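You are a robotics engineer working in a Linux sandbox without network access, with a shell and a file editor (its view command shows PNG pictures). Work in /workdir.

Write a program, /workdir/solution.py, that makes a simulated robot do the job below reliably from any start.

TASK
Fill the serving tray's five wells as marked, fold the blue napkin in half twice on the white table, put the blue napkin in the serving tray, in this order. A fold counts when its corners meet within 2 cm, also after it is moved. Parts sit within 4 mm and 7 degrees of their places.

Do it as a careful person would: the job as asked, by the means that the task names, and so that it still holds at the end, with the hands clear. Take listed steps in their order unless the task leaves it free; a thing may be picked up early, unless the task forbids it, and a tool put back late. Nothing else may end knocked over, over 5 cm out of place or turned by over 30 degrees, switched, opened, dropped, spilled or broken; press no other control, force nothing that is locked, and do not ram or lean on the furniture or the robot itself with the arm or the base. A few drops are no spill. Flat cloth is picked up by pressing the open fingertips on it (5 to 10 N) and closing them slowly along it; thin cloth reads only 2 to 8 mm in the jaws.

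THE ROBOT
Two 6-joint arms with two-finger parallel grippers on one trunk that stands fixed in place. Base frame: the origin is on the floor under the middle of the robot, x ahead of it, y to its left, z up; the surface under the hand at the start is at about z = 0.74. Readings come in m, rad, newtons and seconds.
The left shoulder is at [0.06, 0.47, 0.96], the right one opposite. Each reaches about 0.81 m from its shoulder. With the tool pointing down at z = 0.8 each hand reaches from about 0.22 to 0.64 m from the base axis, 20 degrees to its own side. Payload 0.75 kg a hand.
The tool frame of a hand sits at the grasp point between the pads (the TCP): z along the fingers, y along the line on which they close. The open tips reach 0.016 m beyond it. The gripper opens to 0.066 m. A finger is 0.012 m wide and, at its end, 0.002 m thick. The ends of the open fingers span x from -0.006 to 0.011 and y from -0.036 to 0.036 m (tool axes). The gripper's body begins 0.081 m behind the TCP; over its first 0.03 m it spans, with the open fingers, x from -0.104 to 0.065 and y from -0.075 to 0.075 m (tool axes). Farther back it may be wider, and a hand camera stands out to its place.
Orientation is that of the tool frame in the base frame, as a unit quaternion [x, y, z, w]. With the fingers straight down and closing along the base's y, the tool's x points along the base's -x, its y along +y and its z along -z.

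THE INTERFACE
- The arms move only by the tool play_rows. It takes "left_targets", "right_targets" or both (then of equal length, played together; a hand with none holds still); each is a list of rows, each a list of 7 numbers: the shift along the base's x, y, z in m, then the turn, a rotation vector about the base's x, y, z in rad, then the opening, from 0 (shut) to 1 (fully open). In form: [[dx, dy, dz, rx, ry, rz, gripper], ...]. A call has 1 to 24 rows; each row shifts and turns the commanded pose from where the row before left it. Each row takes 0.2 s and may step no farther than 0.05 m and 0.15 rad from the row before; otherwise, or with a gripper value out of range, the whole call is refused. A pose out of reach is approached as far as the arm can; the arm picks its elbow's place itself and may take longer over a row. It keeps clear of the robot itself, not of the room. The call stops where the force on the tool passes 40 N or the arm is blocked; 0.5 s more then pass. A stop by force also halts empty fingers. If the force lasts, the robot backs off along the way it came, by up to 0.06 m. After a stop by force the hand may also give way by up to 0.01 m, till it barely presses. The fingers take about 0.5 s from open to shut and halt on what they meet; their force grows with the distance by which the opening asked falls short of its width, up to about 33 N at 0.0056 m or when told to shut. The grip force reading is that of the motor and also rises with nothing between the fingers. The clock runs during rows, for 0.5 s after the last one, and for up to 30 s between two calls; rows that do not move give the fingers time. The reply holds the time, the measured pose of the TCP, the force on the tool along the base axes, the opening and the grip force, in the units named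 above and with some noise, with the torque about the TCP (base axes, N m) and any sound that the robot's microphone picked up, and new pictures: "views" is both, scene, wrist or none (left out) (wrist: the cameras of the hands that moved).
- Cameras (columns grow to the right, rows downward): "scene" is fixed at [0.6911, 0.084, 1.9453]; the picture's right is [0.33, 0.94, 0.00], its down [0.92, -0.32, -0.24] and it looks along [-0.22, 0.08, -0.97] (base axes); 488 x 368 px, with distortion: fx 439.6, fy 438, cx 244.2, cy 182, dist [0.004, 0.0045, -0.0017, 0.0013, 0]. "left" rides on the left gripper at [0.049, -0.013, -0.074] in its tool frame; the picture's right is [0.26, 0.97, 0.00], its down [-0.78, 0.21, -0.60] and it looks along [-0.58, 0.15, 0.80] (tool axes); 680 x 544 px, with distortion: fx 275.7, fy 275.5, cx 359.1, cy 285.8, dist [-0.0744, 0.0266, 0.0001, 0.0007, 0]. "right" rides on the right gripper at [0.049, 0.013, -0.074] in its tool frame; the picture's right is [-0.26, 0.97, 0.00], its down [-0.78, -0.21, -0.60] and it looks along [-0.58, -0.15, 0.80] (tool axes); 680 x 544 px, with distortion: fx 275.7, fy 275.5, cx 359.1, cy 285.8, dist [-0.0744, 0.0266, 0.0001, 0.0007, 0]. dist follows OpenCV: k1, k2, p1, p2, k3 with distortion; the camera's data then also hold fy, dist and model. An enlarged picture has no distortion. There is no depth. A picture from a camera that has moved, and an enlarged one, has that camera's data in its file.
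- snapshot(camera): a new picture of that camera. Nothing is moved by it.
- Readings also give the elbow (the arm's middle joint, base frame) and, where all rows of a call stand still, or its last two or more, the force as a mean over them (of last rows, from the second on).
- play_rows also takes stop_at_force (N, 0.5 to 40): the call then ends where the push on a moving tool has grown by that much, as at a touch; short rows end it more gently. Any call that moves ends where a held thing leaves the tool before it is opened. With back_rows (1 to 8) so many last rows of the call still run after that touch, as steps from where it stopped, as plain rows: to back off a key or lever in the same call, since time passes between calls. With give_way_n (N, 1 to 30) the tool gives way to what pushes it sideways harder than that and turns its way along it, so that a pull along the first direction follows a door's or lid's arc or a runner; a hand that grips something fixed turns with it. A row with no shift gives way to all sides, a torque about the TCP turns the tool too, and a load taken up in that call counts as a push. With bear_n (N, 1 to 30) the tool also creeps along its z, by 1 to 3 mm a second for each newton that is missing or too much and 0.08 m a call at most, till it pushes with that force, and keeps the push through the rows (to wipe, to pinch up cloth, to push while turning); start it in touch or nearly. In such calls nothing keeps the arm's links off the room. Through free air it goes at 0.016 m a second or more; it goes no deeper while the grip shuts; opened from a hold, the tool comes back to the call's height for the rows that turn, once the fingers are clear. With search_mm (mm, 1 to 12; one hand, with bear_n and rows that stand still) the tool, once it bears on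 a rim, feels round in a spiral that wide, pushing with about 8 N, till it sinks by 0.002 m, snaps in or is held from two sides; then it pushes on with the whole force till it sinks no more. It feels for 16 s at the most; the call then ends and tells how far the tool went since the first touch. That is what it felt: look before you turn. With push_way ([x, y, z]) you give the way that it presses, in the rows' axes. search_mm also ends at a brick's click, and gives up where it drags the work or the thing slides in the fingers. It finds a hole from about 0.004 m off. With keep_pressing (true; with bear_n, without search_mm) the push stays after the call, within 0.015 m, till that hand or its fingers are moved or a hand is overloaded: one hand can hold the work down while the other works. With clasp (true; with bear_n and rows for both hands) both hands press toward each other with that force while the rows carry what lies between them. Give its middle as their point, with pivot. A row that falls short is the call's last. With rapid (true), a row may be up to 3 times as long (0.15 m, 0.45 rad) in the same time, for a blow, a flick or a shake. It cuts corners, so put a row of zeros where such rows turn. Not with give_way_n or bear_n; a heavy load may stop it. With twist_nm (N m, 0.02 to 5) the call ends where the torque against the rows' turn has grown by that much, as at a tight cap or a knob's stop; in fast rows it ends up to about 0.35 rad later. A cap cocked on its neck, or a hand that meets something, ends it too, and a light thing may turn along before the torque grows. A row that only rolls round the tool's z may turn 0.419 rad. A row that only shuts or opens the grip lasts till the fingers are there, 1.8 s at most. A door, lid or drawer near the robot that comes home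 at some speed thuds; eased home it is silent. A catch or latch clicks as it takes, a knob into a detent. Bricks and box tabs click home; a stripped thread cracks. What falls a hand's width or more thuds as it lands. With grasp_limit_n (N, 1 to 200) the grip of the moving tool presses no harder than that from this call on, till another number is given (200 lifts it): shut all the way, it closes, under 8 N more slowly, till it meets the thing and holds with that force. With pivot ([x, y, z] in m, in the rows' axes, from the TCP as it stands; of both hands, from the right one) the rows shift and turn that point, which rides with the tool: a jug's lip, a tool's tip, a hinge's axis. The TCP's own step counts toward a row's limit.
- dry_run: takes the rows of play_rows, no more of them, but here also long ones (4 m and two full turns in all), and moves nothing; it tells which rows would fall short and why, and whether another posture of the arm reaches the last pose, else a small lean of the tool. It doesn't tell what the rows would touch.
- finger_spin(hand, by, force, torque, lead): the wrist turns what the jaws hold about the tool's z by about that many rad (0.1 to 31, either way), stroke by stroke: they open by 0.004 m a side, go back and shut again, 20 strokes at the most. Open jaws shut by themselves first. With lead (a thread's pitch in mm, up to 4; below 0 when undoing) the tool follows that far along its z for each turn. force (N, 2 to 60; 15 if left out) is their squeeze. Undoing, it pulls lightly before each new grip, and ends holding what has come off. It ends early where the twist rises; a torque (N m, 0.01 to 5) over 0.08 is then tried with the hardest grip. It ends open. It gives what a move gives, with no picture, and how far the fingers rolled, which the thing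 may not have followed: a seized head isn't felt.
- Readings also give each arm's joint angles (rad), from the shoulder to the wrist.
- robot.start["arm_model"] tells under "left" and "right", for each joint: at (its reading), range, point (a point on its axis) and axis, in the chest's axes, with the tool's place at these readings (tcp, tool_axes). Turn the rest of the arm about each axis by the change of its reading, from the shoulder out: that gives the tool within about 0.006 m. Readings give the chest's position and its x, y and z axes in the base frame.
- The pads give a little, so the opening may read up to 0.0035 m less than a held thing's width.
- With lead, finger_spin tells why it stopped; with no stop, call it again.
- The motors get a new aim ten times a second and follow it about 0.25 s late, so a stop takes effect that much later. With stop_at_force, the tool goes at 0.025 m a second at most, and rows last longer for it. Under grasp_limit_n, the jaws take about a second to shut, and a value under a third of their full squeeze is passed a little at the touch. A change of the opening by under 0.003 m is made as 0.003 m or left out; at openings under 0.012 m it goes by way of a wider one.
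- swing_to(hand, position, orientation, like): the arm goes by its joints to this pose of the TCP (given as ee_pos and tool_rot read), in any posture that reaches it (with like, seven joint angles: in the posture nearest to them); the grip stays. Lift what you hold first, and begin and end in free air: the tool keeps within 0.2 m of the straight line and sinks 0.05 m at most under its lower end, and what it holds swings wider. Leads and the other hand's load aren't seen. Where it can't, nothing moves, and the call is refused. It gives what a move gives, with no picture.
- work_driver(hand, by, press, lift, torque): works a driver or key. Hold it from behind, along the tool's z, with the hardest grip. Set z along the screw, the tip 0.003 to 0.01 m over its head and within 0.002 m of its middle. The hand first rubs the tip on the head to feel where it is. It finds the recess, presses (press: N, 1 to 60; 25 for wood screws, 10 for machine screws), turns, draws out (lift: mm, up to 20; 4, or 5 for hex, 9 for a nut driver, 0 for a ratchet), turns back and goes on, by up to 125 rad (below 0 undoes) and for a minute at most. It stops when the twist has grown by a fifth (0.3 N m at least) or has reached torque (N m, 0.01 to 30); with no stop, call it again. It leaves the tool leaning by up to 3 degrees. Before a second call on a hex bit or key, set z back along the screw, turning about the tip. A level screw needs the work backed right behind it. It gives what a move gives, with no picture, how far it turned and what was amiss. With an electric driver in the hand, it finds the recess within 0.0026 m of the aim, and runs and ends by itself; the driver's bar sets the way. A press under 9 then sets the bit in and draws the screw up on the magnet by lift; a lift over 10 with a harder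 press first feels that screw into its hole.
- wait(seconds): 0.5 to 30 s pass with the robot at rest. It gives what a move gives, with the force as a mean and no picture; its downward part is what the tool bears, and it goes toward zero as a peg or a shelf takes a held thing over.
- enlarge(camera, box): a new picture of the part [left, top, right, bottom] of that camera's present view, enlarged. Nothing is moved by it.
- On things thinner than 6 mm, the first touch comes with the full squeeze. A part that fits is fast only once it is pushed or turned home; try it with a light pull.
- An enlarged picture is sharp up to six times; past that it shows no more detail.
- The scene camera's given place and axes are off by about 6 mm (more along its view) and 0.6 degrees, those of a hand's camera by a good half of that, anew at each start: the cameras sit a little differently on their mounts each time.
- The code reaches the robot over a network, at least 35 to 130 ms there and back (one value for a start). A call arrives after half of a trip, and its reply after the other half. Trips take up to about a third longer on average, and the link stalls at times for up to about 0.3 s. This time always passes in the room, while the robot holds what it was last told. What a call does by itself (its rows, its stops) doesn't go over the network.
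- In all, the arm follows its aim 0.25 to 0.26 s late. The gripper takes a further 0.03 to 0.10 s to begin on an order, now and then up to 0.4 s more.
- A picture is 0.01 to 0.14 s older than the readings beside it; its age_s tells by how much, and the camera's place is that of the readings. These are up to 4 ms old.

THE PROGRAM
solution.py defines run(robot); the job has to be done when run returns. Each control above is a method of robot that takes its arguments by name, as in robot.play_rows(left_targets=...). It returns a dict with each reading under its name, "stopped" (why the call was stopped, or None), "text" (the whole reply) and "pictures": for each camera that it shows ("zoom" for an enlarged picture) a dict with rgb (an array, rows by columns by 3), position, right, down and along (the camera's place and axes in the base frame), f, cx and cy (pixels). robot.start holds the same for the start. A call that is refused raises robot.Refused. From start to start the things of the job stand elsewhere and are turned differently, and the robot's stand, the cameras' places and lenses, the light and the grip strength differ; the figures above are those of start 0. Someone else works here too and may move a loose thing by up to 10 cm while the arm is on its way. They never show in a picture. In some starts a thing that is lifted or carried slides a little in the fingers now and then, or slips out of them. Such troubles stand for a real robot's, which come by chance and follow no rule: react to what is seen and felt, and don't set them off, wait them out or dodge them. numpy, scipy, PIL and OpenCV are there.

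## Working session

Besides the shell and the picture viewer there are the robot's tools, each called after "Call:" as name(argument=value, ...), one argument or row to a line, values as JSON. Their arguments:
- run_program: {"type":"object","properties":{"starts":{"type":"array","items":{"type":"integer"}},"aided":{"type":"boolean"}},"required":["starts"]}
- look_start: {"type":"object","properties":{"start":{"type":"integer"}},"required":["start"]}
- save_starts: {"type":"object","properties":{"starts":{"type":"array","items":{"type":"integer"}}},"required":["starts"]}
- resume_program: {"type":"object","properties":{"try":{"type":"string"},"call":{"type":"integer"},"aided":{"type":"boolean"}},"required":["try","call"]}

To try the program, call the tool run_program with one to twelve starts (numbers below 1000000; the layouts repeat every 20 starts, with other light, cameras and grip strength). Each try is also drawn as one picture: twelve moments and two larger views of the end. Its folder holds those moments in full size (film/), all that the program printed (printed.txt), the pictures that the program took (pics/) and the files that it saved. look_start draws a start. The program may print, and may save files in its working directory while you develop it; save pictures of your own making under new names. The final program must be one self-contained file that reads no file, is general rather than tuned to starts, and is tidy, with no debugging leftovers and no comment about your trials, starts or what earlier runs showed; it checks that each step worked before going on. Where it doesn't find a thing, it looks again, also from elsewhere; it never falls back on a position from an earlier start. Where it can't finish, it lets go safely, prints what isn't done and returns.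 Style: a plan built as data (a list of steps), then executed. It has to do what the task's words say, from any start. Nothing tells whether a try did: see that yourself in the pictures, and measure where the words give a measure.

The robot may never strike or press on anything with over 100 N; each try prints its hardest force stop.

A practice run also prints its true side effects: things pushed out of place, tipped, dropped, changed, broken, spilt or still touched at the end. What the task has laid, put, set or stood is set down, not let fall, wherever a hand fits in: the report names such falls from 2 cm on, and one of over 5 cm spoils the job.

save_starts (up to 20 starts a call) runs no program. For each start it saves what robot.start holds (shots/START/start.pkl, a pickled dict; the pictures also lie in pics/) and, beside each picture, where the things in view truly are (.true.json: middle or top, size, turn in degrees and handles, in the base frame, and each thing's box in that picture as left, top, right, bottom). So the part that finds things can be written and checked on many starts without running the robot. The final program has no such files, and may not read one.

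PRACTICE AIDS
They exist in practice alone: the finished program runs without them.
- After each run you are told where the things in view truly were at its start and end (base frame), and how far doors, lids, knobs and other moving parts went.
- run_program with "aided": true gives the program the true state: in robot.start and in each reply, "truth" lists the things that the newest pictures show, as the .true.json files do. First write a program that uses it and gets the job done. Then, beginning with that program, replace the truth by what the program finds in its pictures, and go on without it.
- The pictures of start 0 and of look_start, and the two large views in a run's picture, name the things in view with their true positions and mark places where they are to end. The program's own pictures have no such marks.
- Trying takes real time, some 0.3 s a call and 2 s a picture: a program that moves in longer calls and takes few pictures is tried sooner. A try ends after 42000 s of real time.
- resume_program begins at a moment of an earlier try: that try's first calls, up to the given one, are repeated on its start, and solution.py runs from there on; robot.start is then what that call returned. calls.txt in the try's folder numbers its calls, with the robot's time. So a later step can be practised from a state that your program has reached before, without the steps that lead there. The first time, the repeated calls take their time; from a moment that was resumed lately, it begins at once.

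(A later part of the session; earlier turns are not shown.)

```bash
cd /workdir && cat src/e_fill.py
```

```text
# ---------------------------------------------------------------- filling the wells

DOWN = [0, 0, -1]
YAWS = np.radians(np.arange(0, 360, 12))
PAD = np.array([0.0025, 0.0, 0.0])
CRUISE_Z = TABLE_Z + 0.138
PARKS = {"left": ([0.24, 0.56, 1.0], [0.12, 0.70, 1.0]), "right": ([0.24, -0.50, 1.0], [0.12, -0.66, 1.0])}
FURNITURE = np.array([[[-0.3, -0.7, 0.0], [0.19, 0.7, 0.84]], [[0.0, -1.0, 0.0], [1.2, 1.0, TABLE_Z]]])
HAND_BOXES = np.array([[[-0.026, -0.076, -0.098], [0.026, 0.076, -0.068]], [[-0.106, -0.023, -0.135], [-0.03, 0.023, -0.092]],
                       [[0.02, -0.03, -0.088], [0.066, 0.03, -0.062]], [[-0.03, -0.03, -0.23], [0.03, 0.03, -0.098]]])
HAND_POINTS = np.concatenate([grid(*np.linspace(low, high, 5).T) for low, high in HAND_BOXES])


def finger_points(opening):
    return np.array([(x, side * (opening / 2 + 0.003 + 0.34 * back), TIP[2] - back) for back in np.arange(0, 0.085, 0.007)
                     for x in np.linspace(-0.002 - 0.35 * back, 0.009 + 0.2 * back, 3) for side in (-1, 1)])


def hand_points(opening):
    """Points on the hand, in the tool's frame."""
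    return np.r_[HAND_POINTS, finger_points(opening)]


def box_distance(points, boxes):
    beyond = np.maximum(boxes[:, 0] - points[:, None], points[:, None] - boxes[:, 1])
    return np.linalg.norm(np.maximum(beyond, 0), axis=2).min()


def cruising(arm, tool):
    """This pose, raised if need be till the hand clears all that stands on the table."""
    return arm.leaning(raised(tool, max(0.0, CRUISE_Z - tool[2, 3])), spare=0.008)


def park(body, arms, place=0):
    """Takes the hands out of the scene camera's way."""
    body.travel({arm: [cruising(arm, arm.tool), pose(PARKS[arm.name][place], pointing_down(-0.3 * arm.hand))] for arm in arms})


class Tray:
    """Where the tray stands and where the top of each part is; the parts' frames are kept in the tray's frame."""

    def __init__(self):
        self.frame, self.tops, self.seated = np.eye(4), {}, set()

    def top(self, part):
        return self.frame @ self.tops[part]

    def seat(self, part):
        """Where the part's top is when it stands in its well."""
        return self.frame @ pose([part.well_x, WELL_Y, WELL_FLOOR + part.height])

    def is_seated(self, view, part):
        top, match = refine_top(view, part, self.seat(part), np.eye(6)[:2], 0.006)
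        note("seated?", part.name, round(match, 2), 1e3 * gap(self.seat(part), top)[:2])
        return match > LEAST_MATCH and np.linalg.norm(gap(self.seat(part), top)[:2]) < 0.004

    def put(self, part, top):
        self.tops[part] = inverse(self.frame) @ top

    def survey(self, body):
        """Finds the tray and its parts from above, with the arms parked elsewhere if something is missing."""
        for place in range(2):
            park(body, body.arms.values(), place)
            rough = spot_tray(body.scene_view())
            view = body.scene_view(apply(rough, np.c_[CORNER_SIGNS * (TRAY_HALF + 0.04), np.zeros(4)]))
            found = fit_tray(view, rough)
            if found is None:
                continue
            self.frame, shift = found
            body.scene_shift += shift
            view.camera[:3, 3] += shift
            tops = {part: self.seat(part) for part in PARTS if self.is_seated(view, part)}
            self.seated = set(tops)
            for reach in (0.17, 0.28):
                missing = [part for part in PARTS if part not in tops]
                tops.update(spot_parts(view, missing, self.frame, reach, tops))
            self.tops = {part: inverse(self.frame) @ top for part, top in tops.items()}
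            if len(tops) == len(PARTS):
                break
        if not self.tops:
            raise Trouble("the tray and its parts are not in sight")
        return view

    def look(self, body, arm, loose=0.001):
        """The hand camera's picture, placed by the tray's edges in it; None if they are not where they should be."""
        view = body.hand_view(arm)
        for part in self.tops:
            ends = [apply(self.top(part), part.radius * ring(12) - UP * depth) for depth in (0, part.height)]
            cv2.fillConvexPoly(view.hidden, cv2.convexHull(view.project(np.concatenate(ends)).astype(np.int32)), 1)
        for slide in (loose, 0.004):
            moved = arm.take_bearings(view, lambda eye: tray_edges(apply(inverse(self.frame), eye)).moved(self.frame), slide)
            if moved is not None:
                self.frame = moved @ self.frame
                return body.hand_view(arm)
        return None

    def clearance(self, points, apart=None):
        """How near these points come to the tray and the parts other than apart."""
        local = apply(inverse(self.frame), points)
        distances = [box_distance(local, TRAY_BOXES)]
        for part, top in self.tops.items():
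            if part != apart:
                x, y, z = apply(inverse(top), local).T
                beyond = np.c_[np.hypot(x, y) - part.radius, z, -z - part.height]
                distances.append(np.linalg.norm(np.maximum(beyond, 0), axis=1).min())
        return min(distances)


def get_bearings(body, tray):
    """Finds the tray and the parts, learns how the left hand truly lies, and tells the two shakers apart."""
    arm, views = body.left, [tray.survey(body)]
    for turned, aside in ((-0.7, 0.03), (0.7, -0.03), (0.0, 0.06), (-1.4, -0.06)):
        middle = tray.frame[:3, 3] + UP * 0.165
        yaw = arm.bearing(middle) + turned
        over = arm.leaning(pose(middle + aside * np.cross(UP, level(arm.bearing(middle))), pointing_down(yaw)), spare=0.03)
        body.travel({arm: over}, {arm: FULL_OPENING}, views="wrist")
        views += filter(None, [tray.look(body, arm)])
        if len(views) > 2:
            break
    if len(views) < 2:
        raise Trouble("the left hand's camera does not find the tray")
    loose = [part for part in (PEPPER, SALT) if part in tray.tops and part not in tray.seated]
    lights = sorted((side_light(views, part, tray.top(part)), index) for index, part in enumerate(loose))
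    note("shakers", lights)
    if len(loose) == 2:
        tray.tops[PEPPER], tray.tops[SALT] = [tray.tops[loose[index]] for _, index in lights]
    elif loose and not tray.seated & {PEPPER, SALT}:
        tray.tops[SALT if lights[0][0] > 0.24 else PEPPER] = tray.tops.pop(loose[0])


def holding(part, top, axes):
    """The tool's pose when it holds the part whose top is there."""
    return pose(top[:3, 3] - UP * part.depth - axes[:3, :3] @ PAD, axes)


def wide_opening(part):
    return min(FULL_OPENING, 2 * part.radius + 0.022)


def unease(arm, tray, part, tool, opening):
    """What speaks against this pose of the hand at the part: little room and a stretched arm; infinite if it can't be."""
    if arm.span(tool) > LONGEST_SPAN - 0.012:
        return np.inf
    fingers = np.maximum(apply(tool, finger_points(opening)), [-np.inf, -np.inf, TABLE_Z + FLOOR_TOP + 0.014])
    points = np.r_[apply(tool, HAND_POINTS), fingers]
    room = min(tray.clearance(points, part), box_distance(points, FURNITURE))
    if room < 0.002 or not arm.reaches(tool):
        return np.inf
    return 0.008 / min(room, 0.014) + 12 * max(0.0, arm.span(tool) - 0.54)


def choose_grips(arm, tray, part, tried):
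    """The tool's axes for taking the part and for seating it: equally leant, in reach, clear, and with a good view.

    Those like the tried ones are shunned.
    """
    landmarks = apply(tray.frame, tray_edges(UP).points)

    def options(top, lean, opening):
        for yaw in YAWS:
            tool = holding(part, top, pointing_down(yaw, lean))
            cost = unease(arm, tray, part, tool, opening)
            if cost < np.inf:
                x, y, z = apply(inverse(tool @ arm.mount), landmarks).T
                in_view = (abs(x) < 1.1 * z) & (abs(y + 0.6 * z) < 0.4 * z)
                again = sum(np.linalg.norm(gap(tool, other)) < 0.3 for other in tried)
                yield cost + 20 / (in_view.sum() + 8) + 0.4 * again, arm.angles_for(tool)[5], tool

    choices = []
    for lean in np.radians([0, 8, -8, 16, -16, 22, -22, 28, -28, 33, -33, 38, -38, 43, -43]):
        if choices and min(choice[0] for choice in choices) < 1.4 + 1.5 * abs(lean):
            break
        if part.holes and lean < -0.3:
            continue
        places = list(options(tray.seat(part), lean, 2 * part.radius + 0.008))
        for cost, roll, pick in options(tray.top(part), lean, wide_opening(part)) if places else ():
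            choices += [(cost + more + 1.5 * abs(lean) + 0.2 * abs(end - roll) + 0.05 * abs(roll - arm.angles[5]), pick, place)
                        for more, end, place in places if abs(end - roll) < 2.2]
    if not choices:
        raise Trouble(f"there is no room to hold the {part.name}")
    cost, pick, place = min(choices, key=lambda choice: choice[0])
    note("grips", part.name, round(cost, 2), "lean", np.degrees(np.arccos(min(1, -pick[2, 2]))).round(), np.sign(pick[2, 0]), np.degrees([arm.angles_for(t)[5] for t in (pick, place)]), "room", round(1e3 * tray.clearance(apply(pick, hand_points(wide_opening(part))), part)), round(1e3 * tray.clearance(apply(place, hand_points(2 * part.radius + 0.008)), part)))
    return pick, place


def take_part(body, tray, part, axes):
    """Grips the part where it stands; returns the frame of its top in the tool's frame, or None if that failed."""
    arm = body.left

    def over(height):
        return raised(holding(part, tray.top(part), axes), height + part.depth + TIP[2])

    def sight(*searches):
        view, top = tray.look(body, arm) or body.hand_view(arm), tray.top(part)
        for match, reach in searches:
            top, score = refine_top(view, part, top, np.eye(6)[:2], reach, match)
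            note("sighted", part.name, round(score, 2), 1e3 * gap(tray.top(part), top)[:2], 1e3 * gap(holding(part, top, axes), arm.tool)[:3])
            if score < LEAST_MATCH:
                return False
        tray.put(part, top)
        return True

    body.travel({arm: [cruising(arm, arm.tool), cruising(arm, over(0.02)), over(0.02)]}, {arm: wide_opening(part)}, views="wrist")
    if not sight((top_match, 0.015)):
        return None
    if np.linalg.norm(gap(arm.tool, over(0.02))[:2]) > 0.006:
        body.travel({arm: over(0.016)})
    body.ease(arm, PAD, apply(over(0.005), PAD), 0.012, views="wrist")
    if not sight((top_match, 0.005), (close_match, 0.003)):
        return None
    goal = apply(tray.top(part), -UP * part.depth)
    if not body.ease(arm, PAD, goal, 0.012) and apply(arm.tool, PAD)[2] < goal[2] + 0.005:
        body.grip({arm: 0.0}, rows=3, views="wrist")
        if abs(arm.width - 2 * part.radius + 0.001) < 0.005 and sight((close_match, 0.005)):
            return inverse(arm.tool) @ tray.top(part)
        body.grip({arm: wide_opening(part)})
    body.move({arm: raised(arm.tool, 0.04)}, step=0.02)
    return None


def carry_way(arm, tray, part, held, goal):
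    """The lowest way to the goal on which the hand and the part in it clear the other things."""
    foot = apply(held, np.concatenate([part.radius * ring(12) - UP * share * part.height for share in (0, 0.5, 1)]))
    points = np.r_[hand_points(arm.width), foot]
    for height in np.arange(goal[2, 3], goal[2, 3] + 0.09, 0.008):
        ends = [raised(tool, max(0.0, height - tool[2, 3])) for tool in (arm.tool, goal)]
        if min(tray.clearance(apply(tool, points), part) for tool in arm.way_between(*ends, 0.01)[:-1] or ends) > 0.012:
            break
    return [*ends, goal]


def find_in_hand(view, part, top, across):
    """The frame of the held part's top, expected at top, with across the line on which the fingers close.

    None if the part has tilted or slid too far to be seated.
    """
    keep("hand", view, part, top, across)
    ways = np.array([[*np.cross(across, UP), 0, 0, 0], [*UP, 0, 0, 0], [0, 0, 0, *(25 * across)]])
    slid, best = refine_top(view, part, top, ways if part.wall else np.eye(6)[:2], 0.008, close_match)
    same, step = close_match(view, part, top, np.zeros((1, 6)), 0.0008)[0], gap(top, slid)
    note("in hand", round(same, 2), round(best, 2), 1e3 * step)
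    if same > max(LEAST_MATCH, best - 0.15):
        return top
    slight = np.linalg.norm(step[3:]) < 0.06 if part.wall else np.linalg.norm(step[:2]) < 0.003
    return slid if slight and best > LEAST_MATCH else None


def seat_part(body, tray, part, held, axes):
    """Lowers the held part into its well and lets go; False, with the hand raised, if it slides or does not go in."""
    arm, depth = body.left, BLOCK_TOP - WELL_FLOOR

    def over_well():
        top = pose(tray.seat(part)[:3, 3] + UP * (depth + 0.018), axes[:3, :3] @ held[:3, :3])
        return nudged(top, np.r_[0, 0, 0, np.cross(top[:3, 2], UP)]) @ inverse(held)

    def rim():
        return apply(tray.frame, [part.well_x, WELL_Y, BLOCK_TOP])

    def foot():
        """The place of the part's foot from the middle of the well's rim, by a look at both."""
        nonlocal held
        tray.put(part, arm.tool @ held)
        view = tray.look(body, arm) if arm.width > part.radius else None
        top = view and find_in_hand(view, part, arm.tool @ held, arm.tool[:3, 1])
        if top is None:
            raise Trouble(f"the {part.name} or the tray has moved")
        held = inverse(arm.tool) @ top
        note("foot", part.name, 1e3 * (apply(top, -UP * part.height) - rim()))
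        return apply(top, -UP * part.height) - rim()

    def lower(height):
        body.ease(arm, apply(held, -UP * part.height), rim() + UP * height, 0.004, views="wrist")
        return foot()

    def enters():
        for height in (0.006, 0.004, 0.003, 0.002):
            if np.linalg.norm(lower(height)[:2]) < 0.0008:
                break
        if lower(-0.005)[2] > -0.0025:
            return False
        body.ease(arm, apply(held, -UP * part.height), rim() + UP * (0.001 - depth), 0.004)
        reached = apply(arm.tool @ held, -UP * part.height) - rim(); note("reached", 1e3 * reached)
        return reached[2] < -0.0085 and np.linalg.norm(reached[:2]) < 0.003

    try:
        body.travel({arm: carry_way(arm, tray, part, held, over_well())}, step=0.03, views="wrist")
        if np.linalg.norm(foot()[:2]) > 0.006:
            body.travel({arm: over_well()})
        lower(0.011)
        if not any(enters() for _ in range(3)):
            raise Trouble(f"the {part.name} is caught on the rim")
    except Trouble as trouble:
        print(f"Trying again: {trouble}.")
        note("NOT SEATED", trouble)
        body.move({arm: raised(arm.tool, 0.03)}, step=0.015)
        return False
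    body.grip({arm: 2 * part.radius + 0.008}, rows=2)
    body.travel({arm: raised(arm.aim_tool, 0.045)}, step=0.015, views="wrist")
    tray.put(part, tray.seat(part))
    return True


def free_spots(tray, part):
    """The few places on the bay's floor that are farthest from the rim and from the other parts."""
    spots = apply(tray.frame, BAY_MIDDLE + grid(np.linspace(-0.09, 0.09, 5), np.linspace(-0.06, 0.06, 4), [0]))
    others = [tray.top(other)[:3, 3] for other in tray.tops if other != part]
    rooms = np.linalg.norm((spots[:, None] - np.reshape(others, (-1, 3)))[..., :2], axis=2).min(1, initial=0.1)
    return spots[rooms > min(0.08, 0.8 * rooms.max())]


def choose_place(arm, tray, part, start, held, goals):
    """Of the goals (costs and frames for the held part's top), the easiest from start: its cost and the tool's pose."""
    angles, best = arm.angles_for(start), (np.inf, None)
    tools = [(cost + 2 * np.linalg.norm(gap(start, top @ inverse(held)) * np.repeat([1, 0.1], 3)), top @ inverse(held))
             for cost, top in goals]
    for cost, tool in sorted(tools, key=lambda each: each[0]):
        if cost < best[0]:
            cost += unease(arm, tray, part, tool, FULL_OPENING)
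        if cost < best[0]:
            best = min(best, (cost + 0.15 * np.linalg.norm(arm.angles_for(tool) - angles), tool), key=lambda each: each[0])
    return best


def set_down(body, tray, part, held, place):
    """Lowers the held part at the tool's pose place till it touches, lets go and backs off."""
    arm = body.left
    with suppress(Trouble):
        body.travel({arm: carry_way(arm, tray, part, held, raised(place, 0.04))}, step=0.03, views="wrist")
        tray.put(part, arm.tool @ held)
        tray.look(body, arm)
        body.travel({arm: raised(place, 0.012)}, step=0.015)
        body.grip({arm: 0.0}, rows=8, bear_n=2, push_way=DOWN)
    body.grip({arm: min(FULL_OPENING, arm.width + 0.022)}, rows=4)
    body.move({arm: arm.leaning(raised(arm.tool @ pose(-0.035 * UP), 0.02))}, step=0.015, views="wrist")


def put_back(body, tray, part, held):
    """Stands the held part on a free spot in the bay, where it rights itself if it has tilted in the fingers."""
    arm = body.left
    if tray.look(body, arm) is None:
        tray.survey(body)
    goals = [(0.0, standing(part, spot, yaw)) for spot in free_spots(tray, part) for yaw in YAWS]
    place = choose_place(arm, tray, part, arm.tool, held, goals)[1]
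    if place is None:
        raise Trouble(f"there is no room to put the {part.name} down")
    set_down(body, tray, part, held, place)


def side_grips(arm, tray, part, top, leans, rolls=(0,), by_ends=False):
    """Ways to grip the lying part, easiest first: each a cost, the tool's pose, the held frame and the width to grip."""
    yaw, grips = heading(top[:3, 2]), []
    width, depth = (part.height, part.height / 2) if by_ends else (2 * part.radius, 0.3 * part.height)
    opening, ground = min(FULL_OPENING, width + 0.018), top[2, 3] - part.radius
    for lean, roll, side in grid(np.radians(leans), np.radians(rolls), [-1, 1]):
        axes = pointing_down(yaw + (side + 1 + by_ends) * np.pi / 2, side * lean)
        rolled = top @ pose(axes=turn(UP * roll))
        tool = rolled @ inverse(top) @ pose(apply(top, -depth * UP) - axes @ (TIP - 0.01 * UP), axes)
        tool = raised(tool, max(0.0, ground + 0.001 - apply(tool, finger_points(opening))[:, 2].min()))
        cost = unease(arm, tray, part, tool, opening) + 2 * abs(roll) + 0.5 * by_ends
        grips += [(cost, tool, inverse(tool) @ rolled, width)] * bool(cost < np.inf)
    return sorted(grips, key=lambda grip: grip[0])


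def choose_righting(arm, tray, part):
    """A grip on the lying part and the tool's pose that stands it up, or else lays it where there is room for that."""
    top, spots, slant = tray.top(part), free_spots(tray, part), 0.35 * np.arctan2(2 * part.foot, part.height)
    grips = side_grips(arm, tray, part, top, (26, 32, 38), (0, -12, 12))[:6]
    goals = [(0.0, standing(part, spot, yaw, slant)) for spot in spots for yaw in YAWS]
    options = [(choose_place(arm, tray, part, pick, held, goals), cost, pick, held, width) for cost, pick, held, width in grips]
    if not any(more + cost < 3.5 for (more, _), cost, *_ in options):
        grips = side_grips(arm, tray, part, top, (0, -15, 15, -30, 30), (0, -12, 12, -20, 20))[:2]
        grips += side_grips(arm, tray, part, top, (0, -15, 15, -30, 30), by_ends=True)[:2 * (part.height < 0.056)]
        frames = [lying(part, spot, arm.bearing(spot) + np.pi + turned) for spot in spots for turned in (0, -0.7, 0.7, -1.3, 1.3)]
        goals = [(1.5 + grip[0], frame) for frame in frames for grip in side_grips(arm, tray, part, frame, (32,))[:1]]
        options += [(choose_place(arm, tray, part, pick, held, goals), cost, pick, held, width) for cost, pick, held, width in grips]
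    options = [(cost + more, pick, held, width, place) for (more, place), cost, pick, held, width in options if place is not None]
    if not options:
        raise Trouble(f"the {part.name} has fallen over where the hand cannot take it")
    note("righting", [round(each[0], 2) for each in options])
    return min(options, key=lambda option: option[0])[1:]


def stand_up(body, tray, part):
    """Takes the part that has fallen over and stands it in the bay, if need be by way of a better place to lie."""
    arm = body.left
    pick, held, width, place = choose_righting(arm, tray, part)
    note("pick lean", np.degrees(np.arccos(-pick[2, 2])).round(), ints(pick[:3, 3]), np.degrees(arm.angles_for(pick)[3:]).round(), "place lean", np.degrees(np.arccos(-place[2, 2])).round(), ints(place[:3, 3]), np.degrees(arm.angles_for(place)[3:]).round(), "width", width, "RELAY" * int(lies(place @ held)))
    opening, in_tray = min(FULL_OPENING, width + 0.018), inverse(tray.frame) @ [pick, place]
    body.travel({arm: [cruising(arm, arm.tool), cruising(arm, pick), raised(pick, 0.01 + 2 * part.radius)]}, {arm: opening}, views="wrist")
    tray.look(body, arm)
    pick, place = tray.frame @ in_tray
    body.travel({arm: raised(pick, 2 * part.radius)})
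    if not body.move({arm: pick}, step=0.01, rest=1) and arm.tool[2, 3] < pick[2, 3] + 0.005:
        note("at pick", ints(gap(pick, arm.tool)[:3]))
        body.grip({arm: 0.0}, rows=3, views="wrist")
        if abs(arm.width - width + 0.001) < 0.006:
            return set_down(body, tray, part, held, place)
        body.grip({arm: opening})
    body.move({arm: raised(arm.tool, 0.06)}, step=0.02)


def fill_well(body, tray, part):
    """Takes the part to its well; if it is not where it was seen, slides or is lost, it is sought and taken again."""
    arm, tried = body.left, []
    for attempt in range(9):
        if attempt:
            get_bearings(body, tray)
        fallen = [each for each in tray.tops if lies(tray.top(each))]
        if fallen:
            print(f"The {fallen[0].name} has fallen over.")
            stand_up(body, tray, fallen[0])
        elif part in tray.tops and part not in tray.seated:
            pick, place = choose_grips(arm, tray, part, tried)
            tried += [pick, place]
            held = take_part(body, tray, part, pick)
            if held is None:
                continue
            if seat_part(body, tray, part, held, place):
                if tray.is_seated(tray.look(body, arm) or body.hand_view(arm), part):
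                    tray.seated.add(part)
            elif arm.width > part.radius:
                put_back(body, tray, part, held)
        if part in tray.seated:
            return
    raise Trouble(f"the {part.name} is not in its well")
```

```bash
cd /workdir && cat src/a_geom.py src/g_carry.py
```

```text
"""Fills the serving tray's wells, folds the napkin twice and lays it in the tray."""
import re
from collections import namedtuple
from contextlib import suppress

import cv2
import numpy as np
from scipy import ndimage
from scipy.interpolate import CubicHermiteSpline
from scipy.optimize import least_squares
from scipy.spatial.transform import Rotation

HANDS = ("left", "right")
X, Y, UP = np.eye(3)
TABLE_Z = 0.74


# ---------------------------------------------------------------- geometry

def turn(vector):
    return Rotation.from_rotvec(vector).as_matrix()


def turn_vector(matrix):
    return Rotation.from_matrix(matrix[:3, :3]).as_rotvec()


def pose(position=(0, 0, 0), axes=None):
    result = np.eye(4)
    result[:3, 3] = position
    if axes is not None:
        result[:3, :3] = axes[:3, :3]
    return result


def inverse(frame):
    return pose(-frame[:3, :3].T @ frame[:3, 3], frame[:3, :3].T)


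def apply(frame, points):
    return np.asarray(points, float) @ frame[:3, :3].T + frame[:3, 3]


def nudged(frame, step, pivot=None):
    """The frame shifted by step[:3] and turned by step[3:] about the pivot (default: its origin)."""
    pivot = frame[:3, 3] if pivot is None else pivot
    rotation = turn(step[3:6])
    return pose(pivot + step[:3] + rotation @ (frame[:3, 3] - pivot), rotation @ frame[:3, :3])


def gap(frame, other):
    """The step that takes the frame to the other one."""
    return np.r_[other[:3, 3] - frame[:3, 3], turn_vector(other[:3, :3] @ frame[:3, :3].T)]


def unit(vectors):
    return vectors / (np.linalg.norm(vectors, axis=-1, keepdims=True) + 1e-12)


def heading(vector):
    return np.arctan2(vector[1], vector[0])


def level(angle):
    return np.array([np.cos(angle), np.sin(angle), 0.0])


def wrap(angle):
    return (angle + np.pi) % (2 * np.pi) - np.pi


def pointing_down(yaw, lean=0.0):
    """Tool axes with the hand camera facing along yaw and the fingers leaning that way."""
    return turn(UP * yaw) @ turn([0, -lean, 0]) @ np.diag([-1.0, 1.0, -1.0])


def grid(*axes):
    return np.stack(np.meshgrid(*axes, indexing="ij"), -1).reshape(-1, len(axes))


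# ---------------------------------------------------------------- pictures

class View:
    """A picture together with its lens and the place of its camera."""

    def __init__(self, picture):
        self.rgb = np.asarray(picture["rgb"], np.float32)
        self.size = np.array(self.rgb.shape[1::-1])
        axes = np.stack([picture["right"], picture["down"], picture["along"]], 1)
        self.camera = pose(picture["position"], Rotation.from_matrix(axes).as_matrix())
        self.focal = np.array([picture["f"], picture.get("fy", picture["f"])])
        self.middle = np.array([picture["cx"], picture["cy"]])
        self.dist = np.array(picture.get("dist", np.zeros(5)), float)
        self.hidden = np.zeros(self.rgb.shape[:2], np.uint8)
        self.whites = np.percentile(self.rgb[::4, ::4], 95, axis=(0, 1))
        self.white = self.whites[1]
        self._blurred = {}

    def project(self, points, camera=None):
        local = apply(inverse(self.camera if camera is None else camera), points)
        return self.pixels(local)

    def pixels(self, local):
        depth = np.maximum(local[..., 2], 0.3 * np.linalg.norm(local, axis=-1))
        x, y = local[..., 0] / depth, local[..., 1] / depth
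        k1, k2, p1, p2, k3 = self.dist
        r = x * x + y * y
        gain = 1 + r * (k1 + r * (k2 + r * k3))
        bent = np.stack([x * gain + 2 * p1 * x * y + p2 * (r + 2 * x * x),
                         y * gain + p1 * (r + 2 * y * y) + 2 * p2 * x * y], -1)
        return bent * self.focal + self.middle

    def on_plane(self, pixels, height, camera=None):
        camera = self.camera if camera is None else camera
        flat = (np.asarray(pixels, float).reshape(-1, 1, 2) - self.middle) / self.focal
        flat = cv2.undistortPoints(flat, np.eye(3), self.dist).reshape(-1, 2)
        rays = np.c_[flat, np.ones(len(flat))] @ camera[:3, :3].T
        return camera[:3, 3] + rays * ((height - camera[2, 3]) / rays[:, 2:])

    def sees(self, pixels, margin=3):
        inside = ((pixels > margin) & (pixels < self.size - 1 - margin)).all(-1)
        index = np.clip(pixels, 0, self.size - 1).astype(int)
        return inside & (self.hidden[index[..., 1], index[..., 0]] == 0)

    def colour(self, pixels, blur=0.7):
        if blur not in self._blurred:
            self._blurred[blur] = cv2.GaussianBlur(self.rgb, (0, 0), blur)
        return sample(self._blurred[blur], pixels)


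def sample(image, pixels):
    """The image's values at these pixel positions, interpolated."""
    flat = np.asarray(pixels, np.float32).reshape(-1, 2)
    padded = np.pad(flat, ((0, -len(flat) % 1024 or 1024 * (len(flat) == 0)), (0, 0))).reshape(-1, 1024, 2)
    values = cv2.remap(image, padded, None, cv2.INTER_LINEAR, borderMode=cv2.BORDER_REPLICATE)
    return values.reshape(-1, *image.shape[2:])[:len(flat)].reshape(*np.shape(pixels)[:-1], *image.shape[2:])


class Edges:
    """Points on a thing's edges, each with its direction and its look.

    A look is the change of log colour from the edge's left to its right, then the least brightness of its lighter
    side as a share of the picture's white.
    """

    def __init__(self, points=(), tangents=(), looks=()):
        self.points, self.tangents = np.reshape(points, (-1, 3)), np.reshape(tangents, (-1, 3))
        self.looks = np.reshape(looks, (-1, 4))

    def __len__(self):
        return len(self.points)

    def __add__(self, other):
        return Edges(np.r_[self.points, other.points], np.r_[self.tangents, other.tangents],
                     np.r_[self.looks, other.looks])

    def __getitem__(self, index):
        return Edges(self.points[index], self.tangents[index], self.looks[index])

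    def moved(self, frame):
        return Edges(apply(frame, self.points), self.tangents @ frame[:3, :3].T, self.looks)

    @staticmethod
    def line(start, end, look, count):
        start, end = np.array(start, float), np.array(end, float)
        shares = (np.arange(count)[:, None] + 1) / (count + 1)
        return Edges(start + shares * (end - start), [unit(end - start)] * count, [look] * count)

    @staticmethod
    def circle(middle, radius, look, count):
        angles = np.arange(count) * 2 * np.pi / count
        radial = np.stack([np.cos(angles), np.sin(angles), 0 * angles], 1)
        return Edges(middle + radius * radial, np.cross(UP, radial), [look] * count)

    def in_picture(self, view, camera):
        """Pixel positions, and the unit normals that point to each edge's right."""
        pixels = view.project(self.points, camera)
        along = unit(view.project(self.points + 1e-4 * self.tangents, camera) - pixels)
        return pixels, np.stack([-along[:, 1], along[:, 0]], 1)


def likeness(view, left, right, looks):
    """Near 1 where the colours left and right of an edge have the expected look, 0 or less where they don't."""
    seen, expected = np.log((right + 8) / (left + 8)), looks[..., :3]
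    dot = np.einsum("...i,...i", seen, expected)
    power = (expected ** 2).sum(-1)
    astray = np.maximum(np.einsum("...i,...i", seen, seen) - dot ** 2 / power, 0) / power
    score = np.clip(dot / power, -0.3, 1.0) - 1.5 * np.minimum(np.sqrt(astray), 0.4) * (dot > 0)
    light = np.maximum(left[..., 1], right[..., 1]) >= looks[..., 3] * view.white
    return np.where(light, score, np.minimum(score, 0))


def locate_edges(view, edges, camera, radius):
    """Where each edge lies in the picture, sought along its normal; also which were in view and which were found."""
    pixels, normals = edges.in_picture(view, camera)
    offsets = np.arange(-radius - 2, radius + 2.01, 0.5)
    colours = view.colour(pixels[:, None] + normals[:, None] * offsets[:, None])
    score = likeness(view, colours[:, :-8], colours[:, 8:], edges.looks[:, None])
    slope = np.maximum(((colours[:, 6:-2] - colours[:, 2:-6]) * unit(edges.looks[:, None, :3])).sum(-1), 0)
    offsets = offsets[4:-4]
    merit = np.maximum(score, 0) * np.sqrt(slope) * np.exp(-0.5 * (offsets / (radius + 1)) ** 2)
    best = merit.argmax(1)
    near = slope * (abs(offsets - offsets[best][:, None]) <= 2)
    weights = np.maximum(near - 0.6 * near.max(1, keepdims=True), 0) + 1e-9 * (offsets == offsets[best][:, None])
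    shift = (weights * offsets).sum(1) / weights.sum(1)
    visible = view.sees(pixels + 3 * normals) & view.sees(pixels - 3 * normals)
    found = visible & (score[np.arange(len(best)), best] > 0.25) & (abs(shift) < radius - 0.25)
    return pixels + normals * shift[:, None], normals, visible, found


class Fit:
    """Parameters refined till a model's edges lie on those of a picture.

    edges_at(parameters) gives the edges and camera_at(parameters) the camera's pose among them. The parameters are
    scaled so that each is expected to be about 1 or less, and are held toward zero by that much.
    """

    def __init__(self, view, edges_at, camera_at, guess, radii=(8, 5, 3, 3)):
        x = np.array(guess, float)
        for radius in radii:
            targets, normals, visible, found = locate_edges(view, edges_at(x), camera_at(x), radius)

            def misfit(y):
                return ((view.project(edges_at(y).points, camera_at(y)) - targets) * normals).sum(1)[found]

            errors = misfit(x)
            slopes = np.stack([(misfit(x + 1e-3 * row) - errors) * 1e3 for row in np.eye(len(x))], 1)
            for _ in range(4):
                weights = 1 / (1 + (errors / (0.25 * radius)) ** 2) / 1.5 ** 2
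                normal = slopes.T @ (slopes * weights[:, None]) + np.eye(len(x))
                x -= np.linalg.solve(normal, slopes.T @ (weights * errors) + x)
                errors = misfit(x)
        self.x, self.covariance = x, np.linalg.inv(normal)
        self.count = int((abs(errors) < 1.2).sum())
        self.share = self.count / max(visible.sum(), 1)


def best_camera(view, edges, camera, pivot, steps, width):
    """Of the camera's poses after these steps about the pivot, the one under which the edges match best."""
    edges = edges[view.sees(view.project(edges.points, camera), -20)]
    if len(edges) < 10:
        return camera
    edges = edges[::len(edges) // 200 + 1]
    _, normals = edges.in_picture(view, camera)
    scores = []
    for chunk in np.array_split(steps, len(steps) // 400 + 1):
        turns = Rotation.from_rotvec(chunk[:, 3:]).as_matrix()
        places = pivot + chunk[:, :3] + turns @ (camera[:3, 3] - pivot)
        pixels = view.pixels((edges.points - places[:, None]) @ (turns @ camera[:3, :3]))
        left, right = (view.colour(pixels + side * width * normals, width / 2) for side in (-1, 1))
        scores.append((likeness(view, left, right, edges.looks) * view.sees(pixels)).sum(1))
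    return nudged(camera, steps[np.concatenate(scores).argmax()], pivot)


# ---------------------------------------------------------------- laying the napkin in the tray

SPINE_HOLD, TOWED_LENGTH = 0.034, 0.135


def towing(start, end):
    """Frames for a hand that tows a flat thing from lying behind the frame start to lying behind the frame end."""
    tails = [apply(start, -TOWED_LENGTH * Y), apply(end, -(TOWED_LENGTH + 0.06) * Y)]
    length = np.linalg.norm(tails[1] - tails[0])
    curve = CubicHermiteSpline([0, length], tails, [start[:3, 1], end[:3, 1]])
    frames = [flat(curve(way), heading(curve(way, 1)) - np.pi / 2) @ pose(TOWED_LENGTH * Y) for way in np.arange(0.006, length, 0.012)]
    return frames + straight(frames[-1], end, 0.012)


def towing_heights(tray, frames):
    """How high the napkin's leading edge has to be at each frame to pass over the rim and the parts."""
    ways = np.r_[0, np.cumsum(np.linalg.norm(np.diff([frame[:3, 3] for frame in frames], axis=0), axis=1))]
    needs = np.full(len(frames), 0.062)
    for index, frame in enumerate(frames):
        for part in tray.tops:
            aside, ahead, height = apply(inverse(frame), tray.top(part)[:3, 3])
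            if abs(aside) < 0.095 + part.radius and abs(ahead) < 0.025 + part.radius:
                needs[index] = max(needs[index], height + 0.04)
    heights = (needs - 0.7 * abs(ways - ways[:, None])).max(1)
    return np.minimum(heights, np.minimum(0.035 + 1.2 * ways, FLOOR_TOP + 0.012 + 0.9 * (ways[-1] - ways)))


def bay_frame(tray):
    """The frame of the napkin's place in the tray, with y along the side of the tray that runs to the left."""
    middle, yaw = apply(tray.frame, BAY_MIDDLE), heading(tray.frame[:3, 0])
    frame = flat(middle, wrap(4 * yaw) / 4)
    if tray.frame[:3, 1] @ frame[:3, 1] < -0.7:
        return flat(middle + 0.035 * tray.frame[:3, 0], wrap(4 * yaw) / 4)
    return frame


def lay_in_tray(body, tray, weave):
    """Nips the folded napkin by its spine, lifts that over the rim and tows the rest after it into the tray."""
    arm = body.left
    for attempt in range(3):
        tray.survey(body)
        square = see_square(body, weave, 0.0); spread("before carry", weave.frame)
        frame, sides = square.box(); note("stack", ints(frame[:2, 3]), ints(sides), np.degrees(heading(frame[:3, 0])))
        ahead = -weave.frame[:3, 1]
        anchor = square.border(frame[:3, 3], ahead, 0.03) - (SPINE_HOLD + 0.005 * attempt) * ahead
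        hold = nip(anchor, ahead, min(FULL_OPENING, SPINE_HOLD + 0.018 + 0.003 * attempt), astride(arm, anchor, heading(ahead) - np.pi / 2, 0).tool, 0.157, 0.005)
        if pinch(body, square.edges[(square.edges.points - anchor) @ ahead < -0.01], {arm: hold}, 4, 0.022):
            break
    else:
        raise Trouble("the folded napkin is not caught")
    start = flat(apply(arm.tool, TIP), heading(ahead) - np.pi / 2)
    frames = towing(start, bay_frame(tray) @ pose(Y * ((anchor - frame[:3, 3]) @ ahead + 0.012)))
    tools = [arm.leaning(tip_at(apply(each, UP * height), each @ pose(axes=pointing_down(0))), spare=0.008)
             for each, height in zip(frames, towing_heights(tray, frames))]
    note("room", round(1e3 * min(tray.clearance(apply(tool, hand_points(0))) for tool in tools[:-3])), ints(towing_heights(tray, frames)))
    tools = [raised(arm.tool, 0.02)] + tools
    for way in np.array_split(np.arange(len(tools)), 4):
        body.travel({arm: [tools[index] for index in way]}, step=0.02, views="both"); spread("towing")
        check_hold([arm])
    let_go(body, arm, frames[-1][:3, 1], 0.04)


def check_tray(body, tray, weave):
    """Looks whether the parts are still in their wells and the napkin lies flat within the rim."""
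    tray.survey(body)
    square = see_square(body, weave, FLOOR_TOP); spread("END", weave.frame)
    local = apply(inverse(tray.frame), square.outline) - BAY_MIDDLE
    say("FINAL seated", len(tray.seated), "margins", ints(BAY_HALF + local.min(0)[:2]), ints(BAY_HALF - local.max(0)[:2]), "sides", ints(square.box()[1]))
    if len(tray.seated) < len(PARTS):
        raise Trouble("a part has left its well")
    if (abs(local[:, :2]) - BAY_HALF).max() > 0.015:
        raise Trouble("the napkin lies over the tray's rim")


# ---------------------------------------------------------------- the plan

Step = namedtuple("Step", "what action things")


def make_plan():
    weave = Weave()
    return [Step("find the tray and its parts", get_bearings, ()),
            *[Step(f"stand the {part.name} in its well", fill_well, (part,)) for part in PARTS],
            Step("fold the napkin in half", fold_once, (weave,)),
            Step("take the folded napkin's open corner", take_open_corner, (weave,)),
            Step("fold the napkin in half again", fold_again, (weave,)),
            Step("lay the napkin in the tray", lay_in_tray, (weave,)),
            Step("check the filled tray", check_tray, (weave,))]


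def stand_down(body):
    """Sets down what the hands hold, lets go, and takes them away."""
    holders = {arm: 0.0 for arm in body.arms.values() if arm.opening == 0 and arm.width > THINNEST_HOLD}
    for _ in range(3 if holders else 0):
        body.grip(holders, rows=24, bear_n=2, push_way=DOWN)
    for arm in holders:
        body.grip({arm: min(FULL_OPENING, arm.width + 0.02)}, rows=4)
        body.move({arm: raised(arm.tool, 0.1)}, step=0.02)


def run(robot):
    body, tray, plan = Body(robot), Tray(), make_plan()
    for index, step in enumerate(plan):
        try:
            step.action(body, tray, *step.things)
        except (Trouble, robot.Refused) as trouble:
            print(f"Stopped: {trouble}.\nNot done: {'; '.join(each.what for each in plan[index:])}.")
            with suppress(Trouble, robot.Refused):
                stand_down(body)
            return
        print(f"Done: {step.what}.")
```

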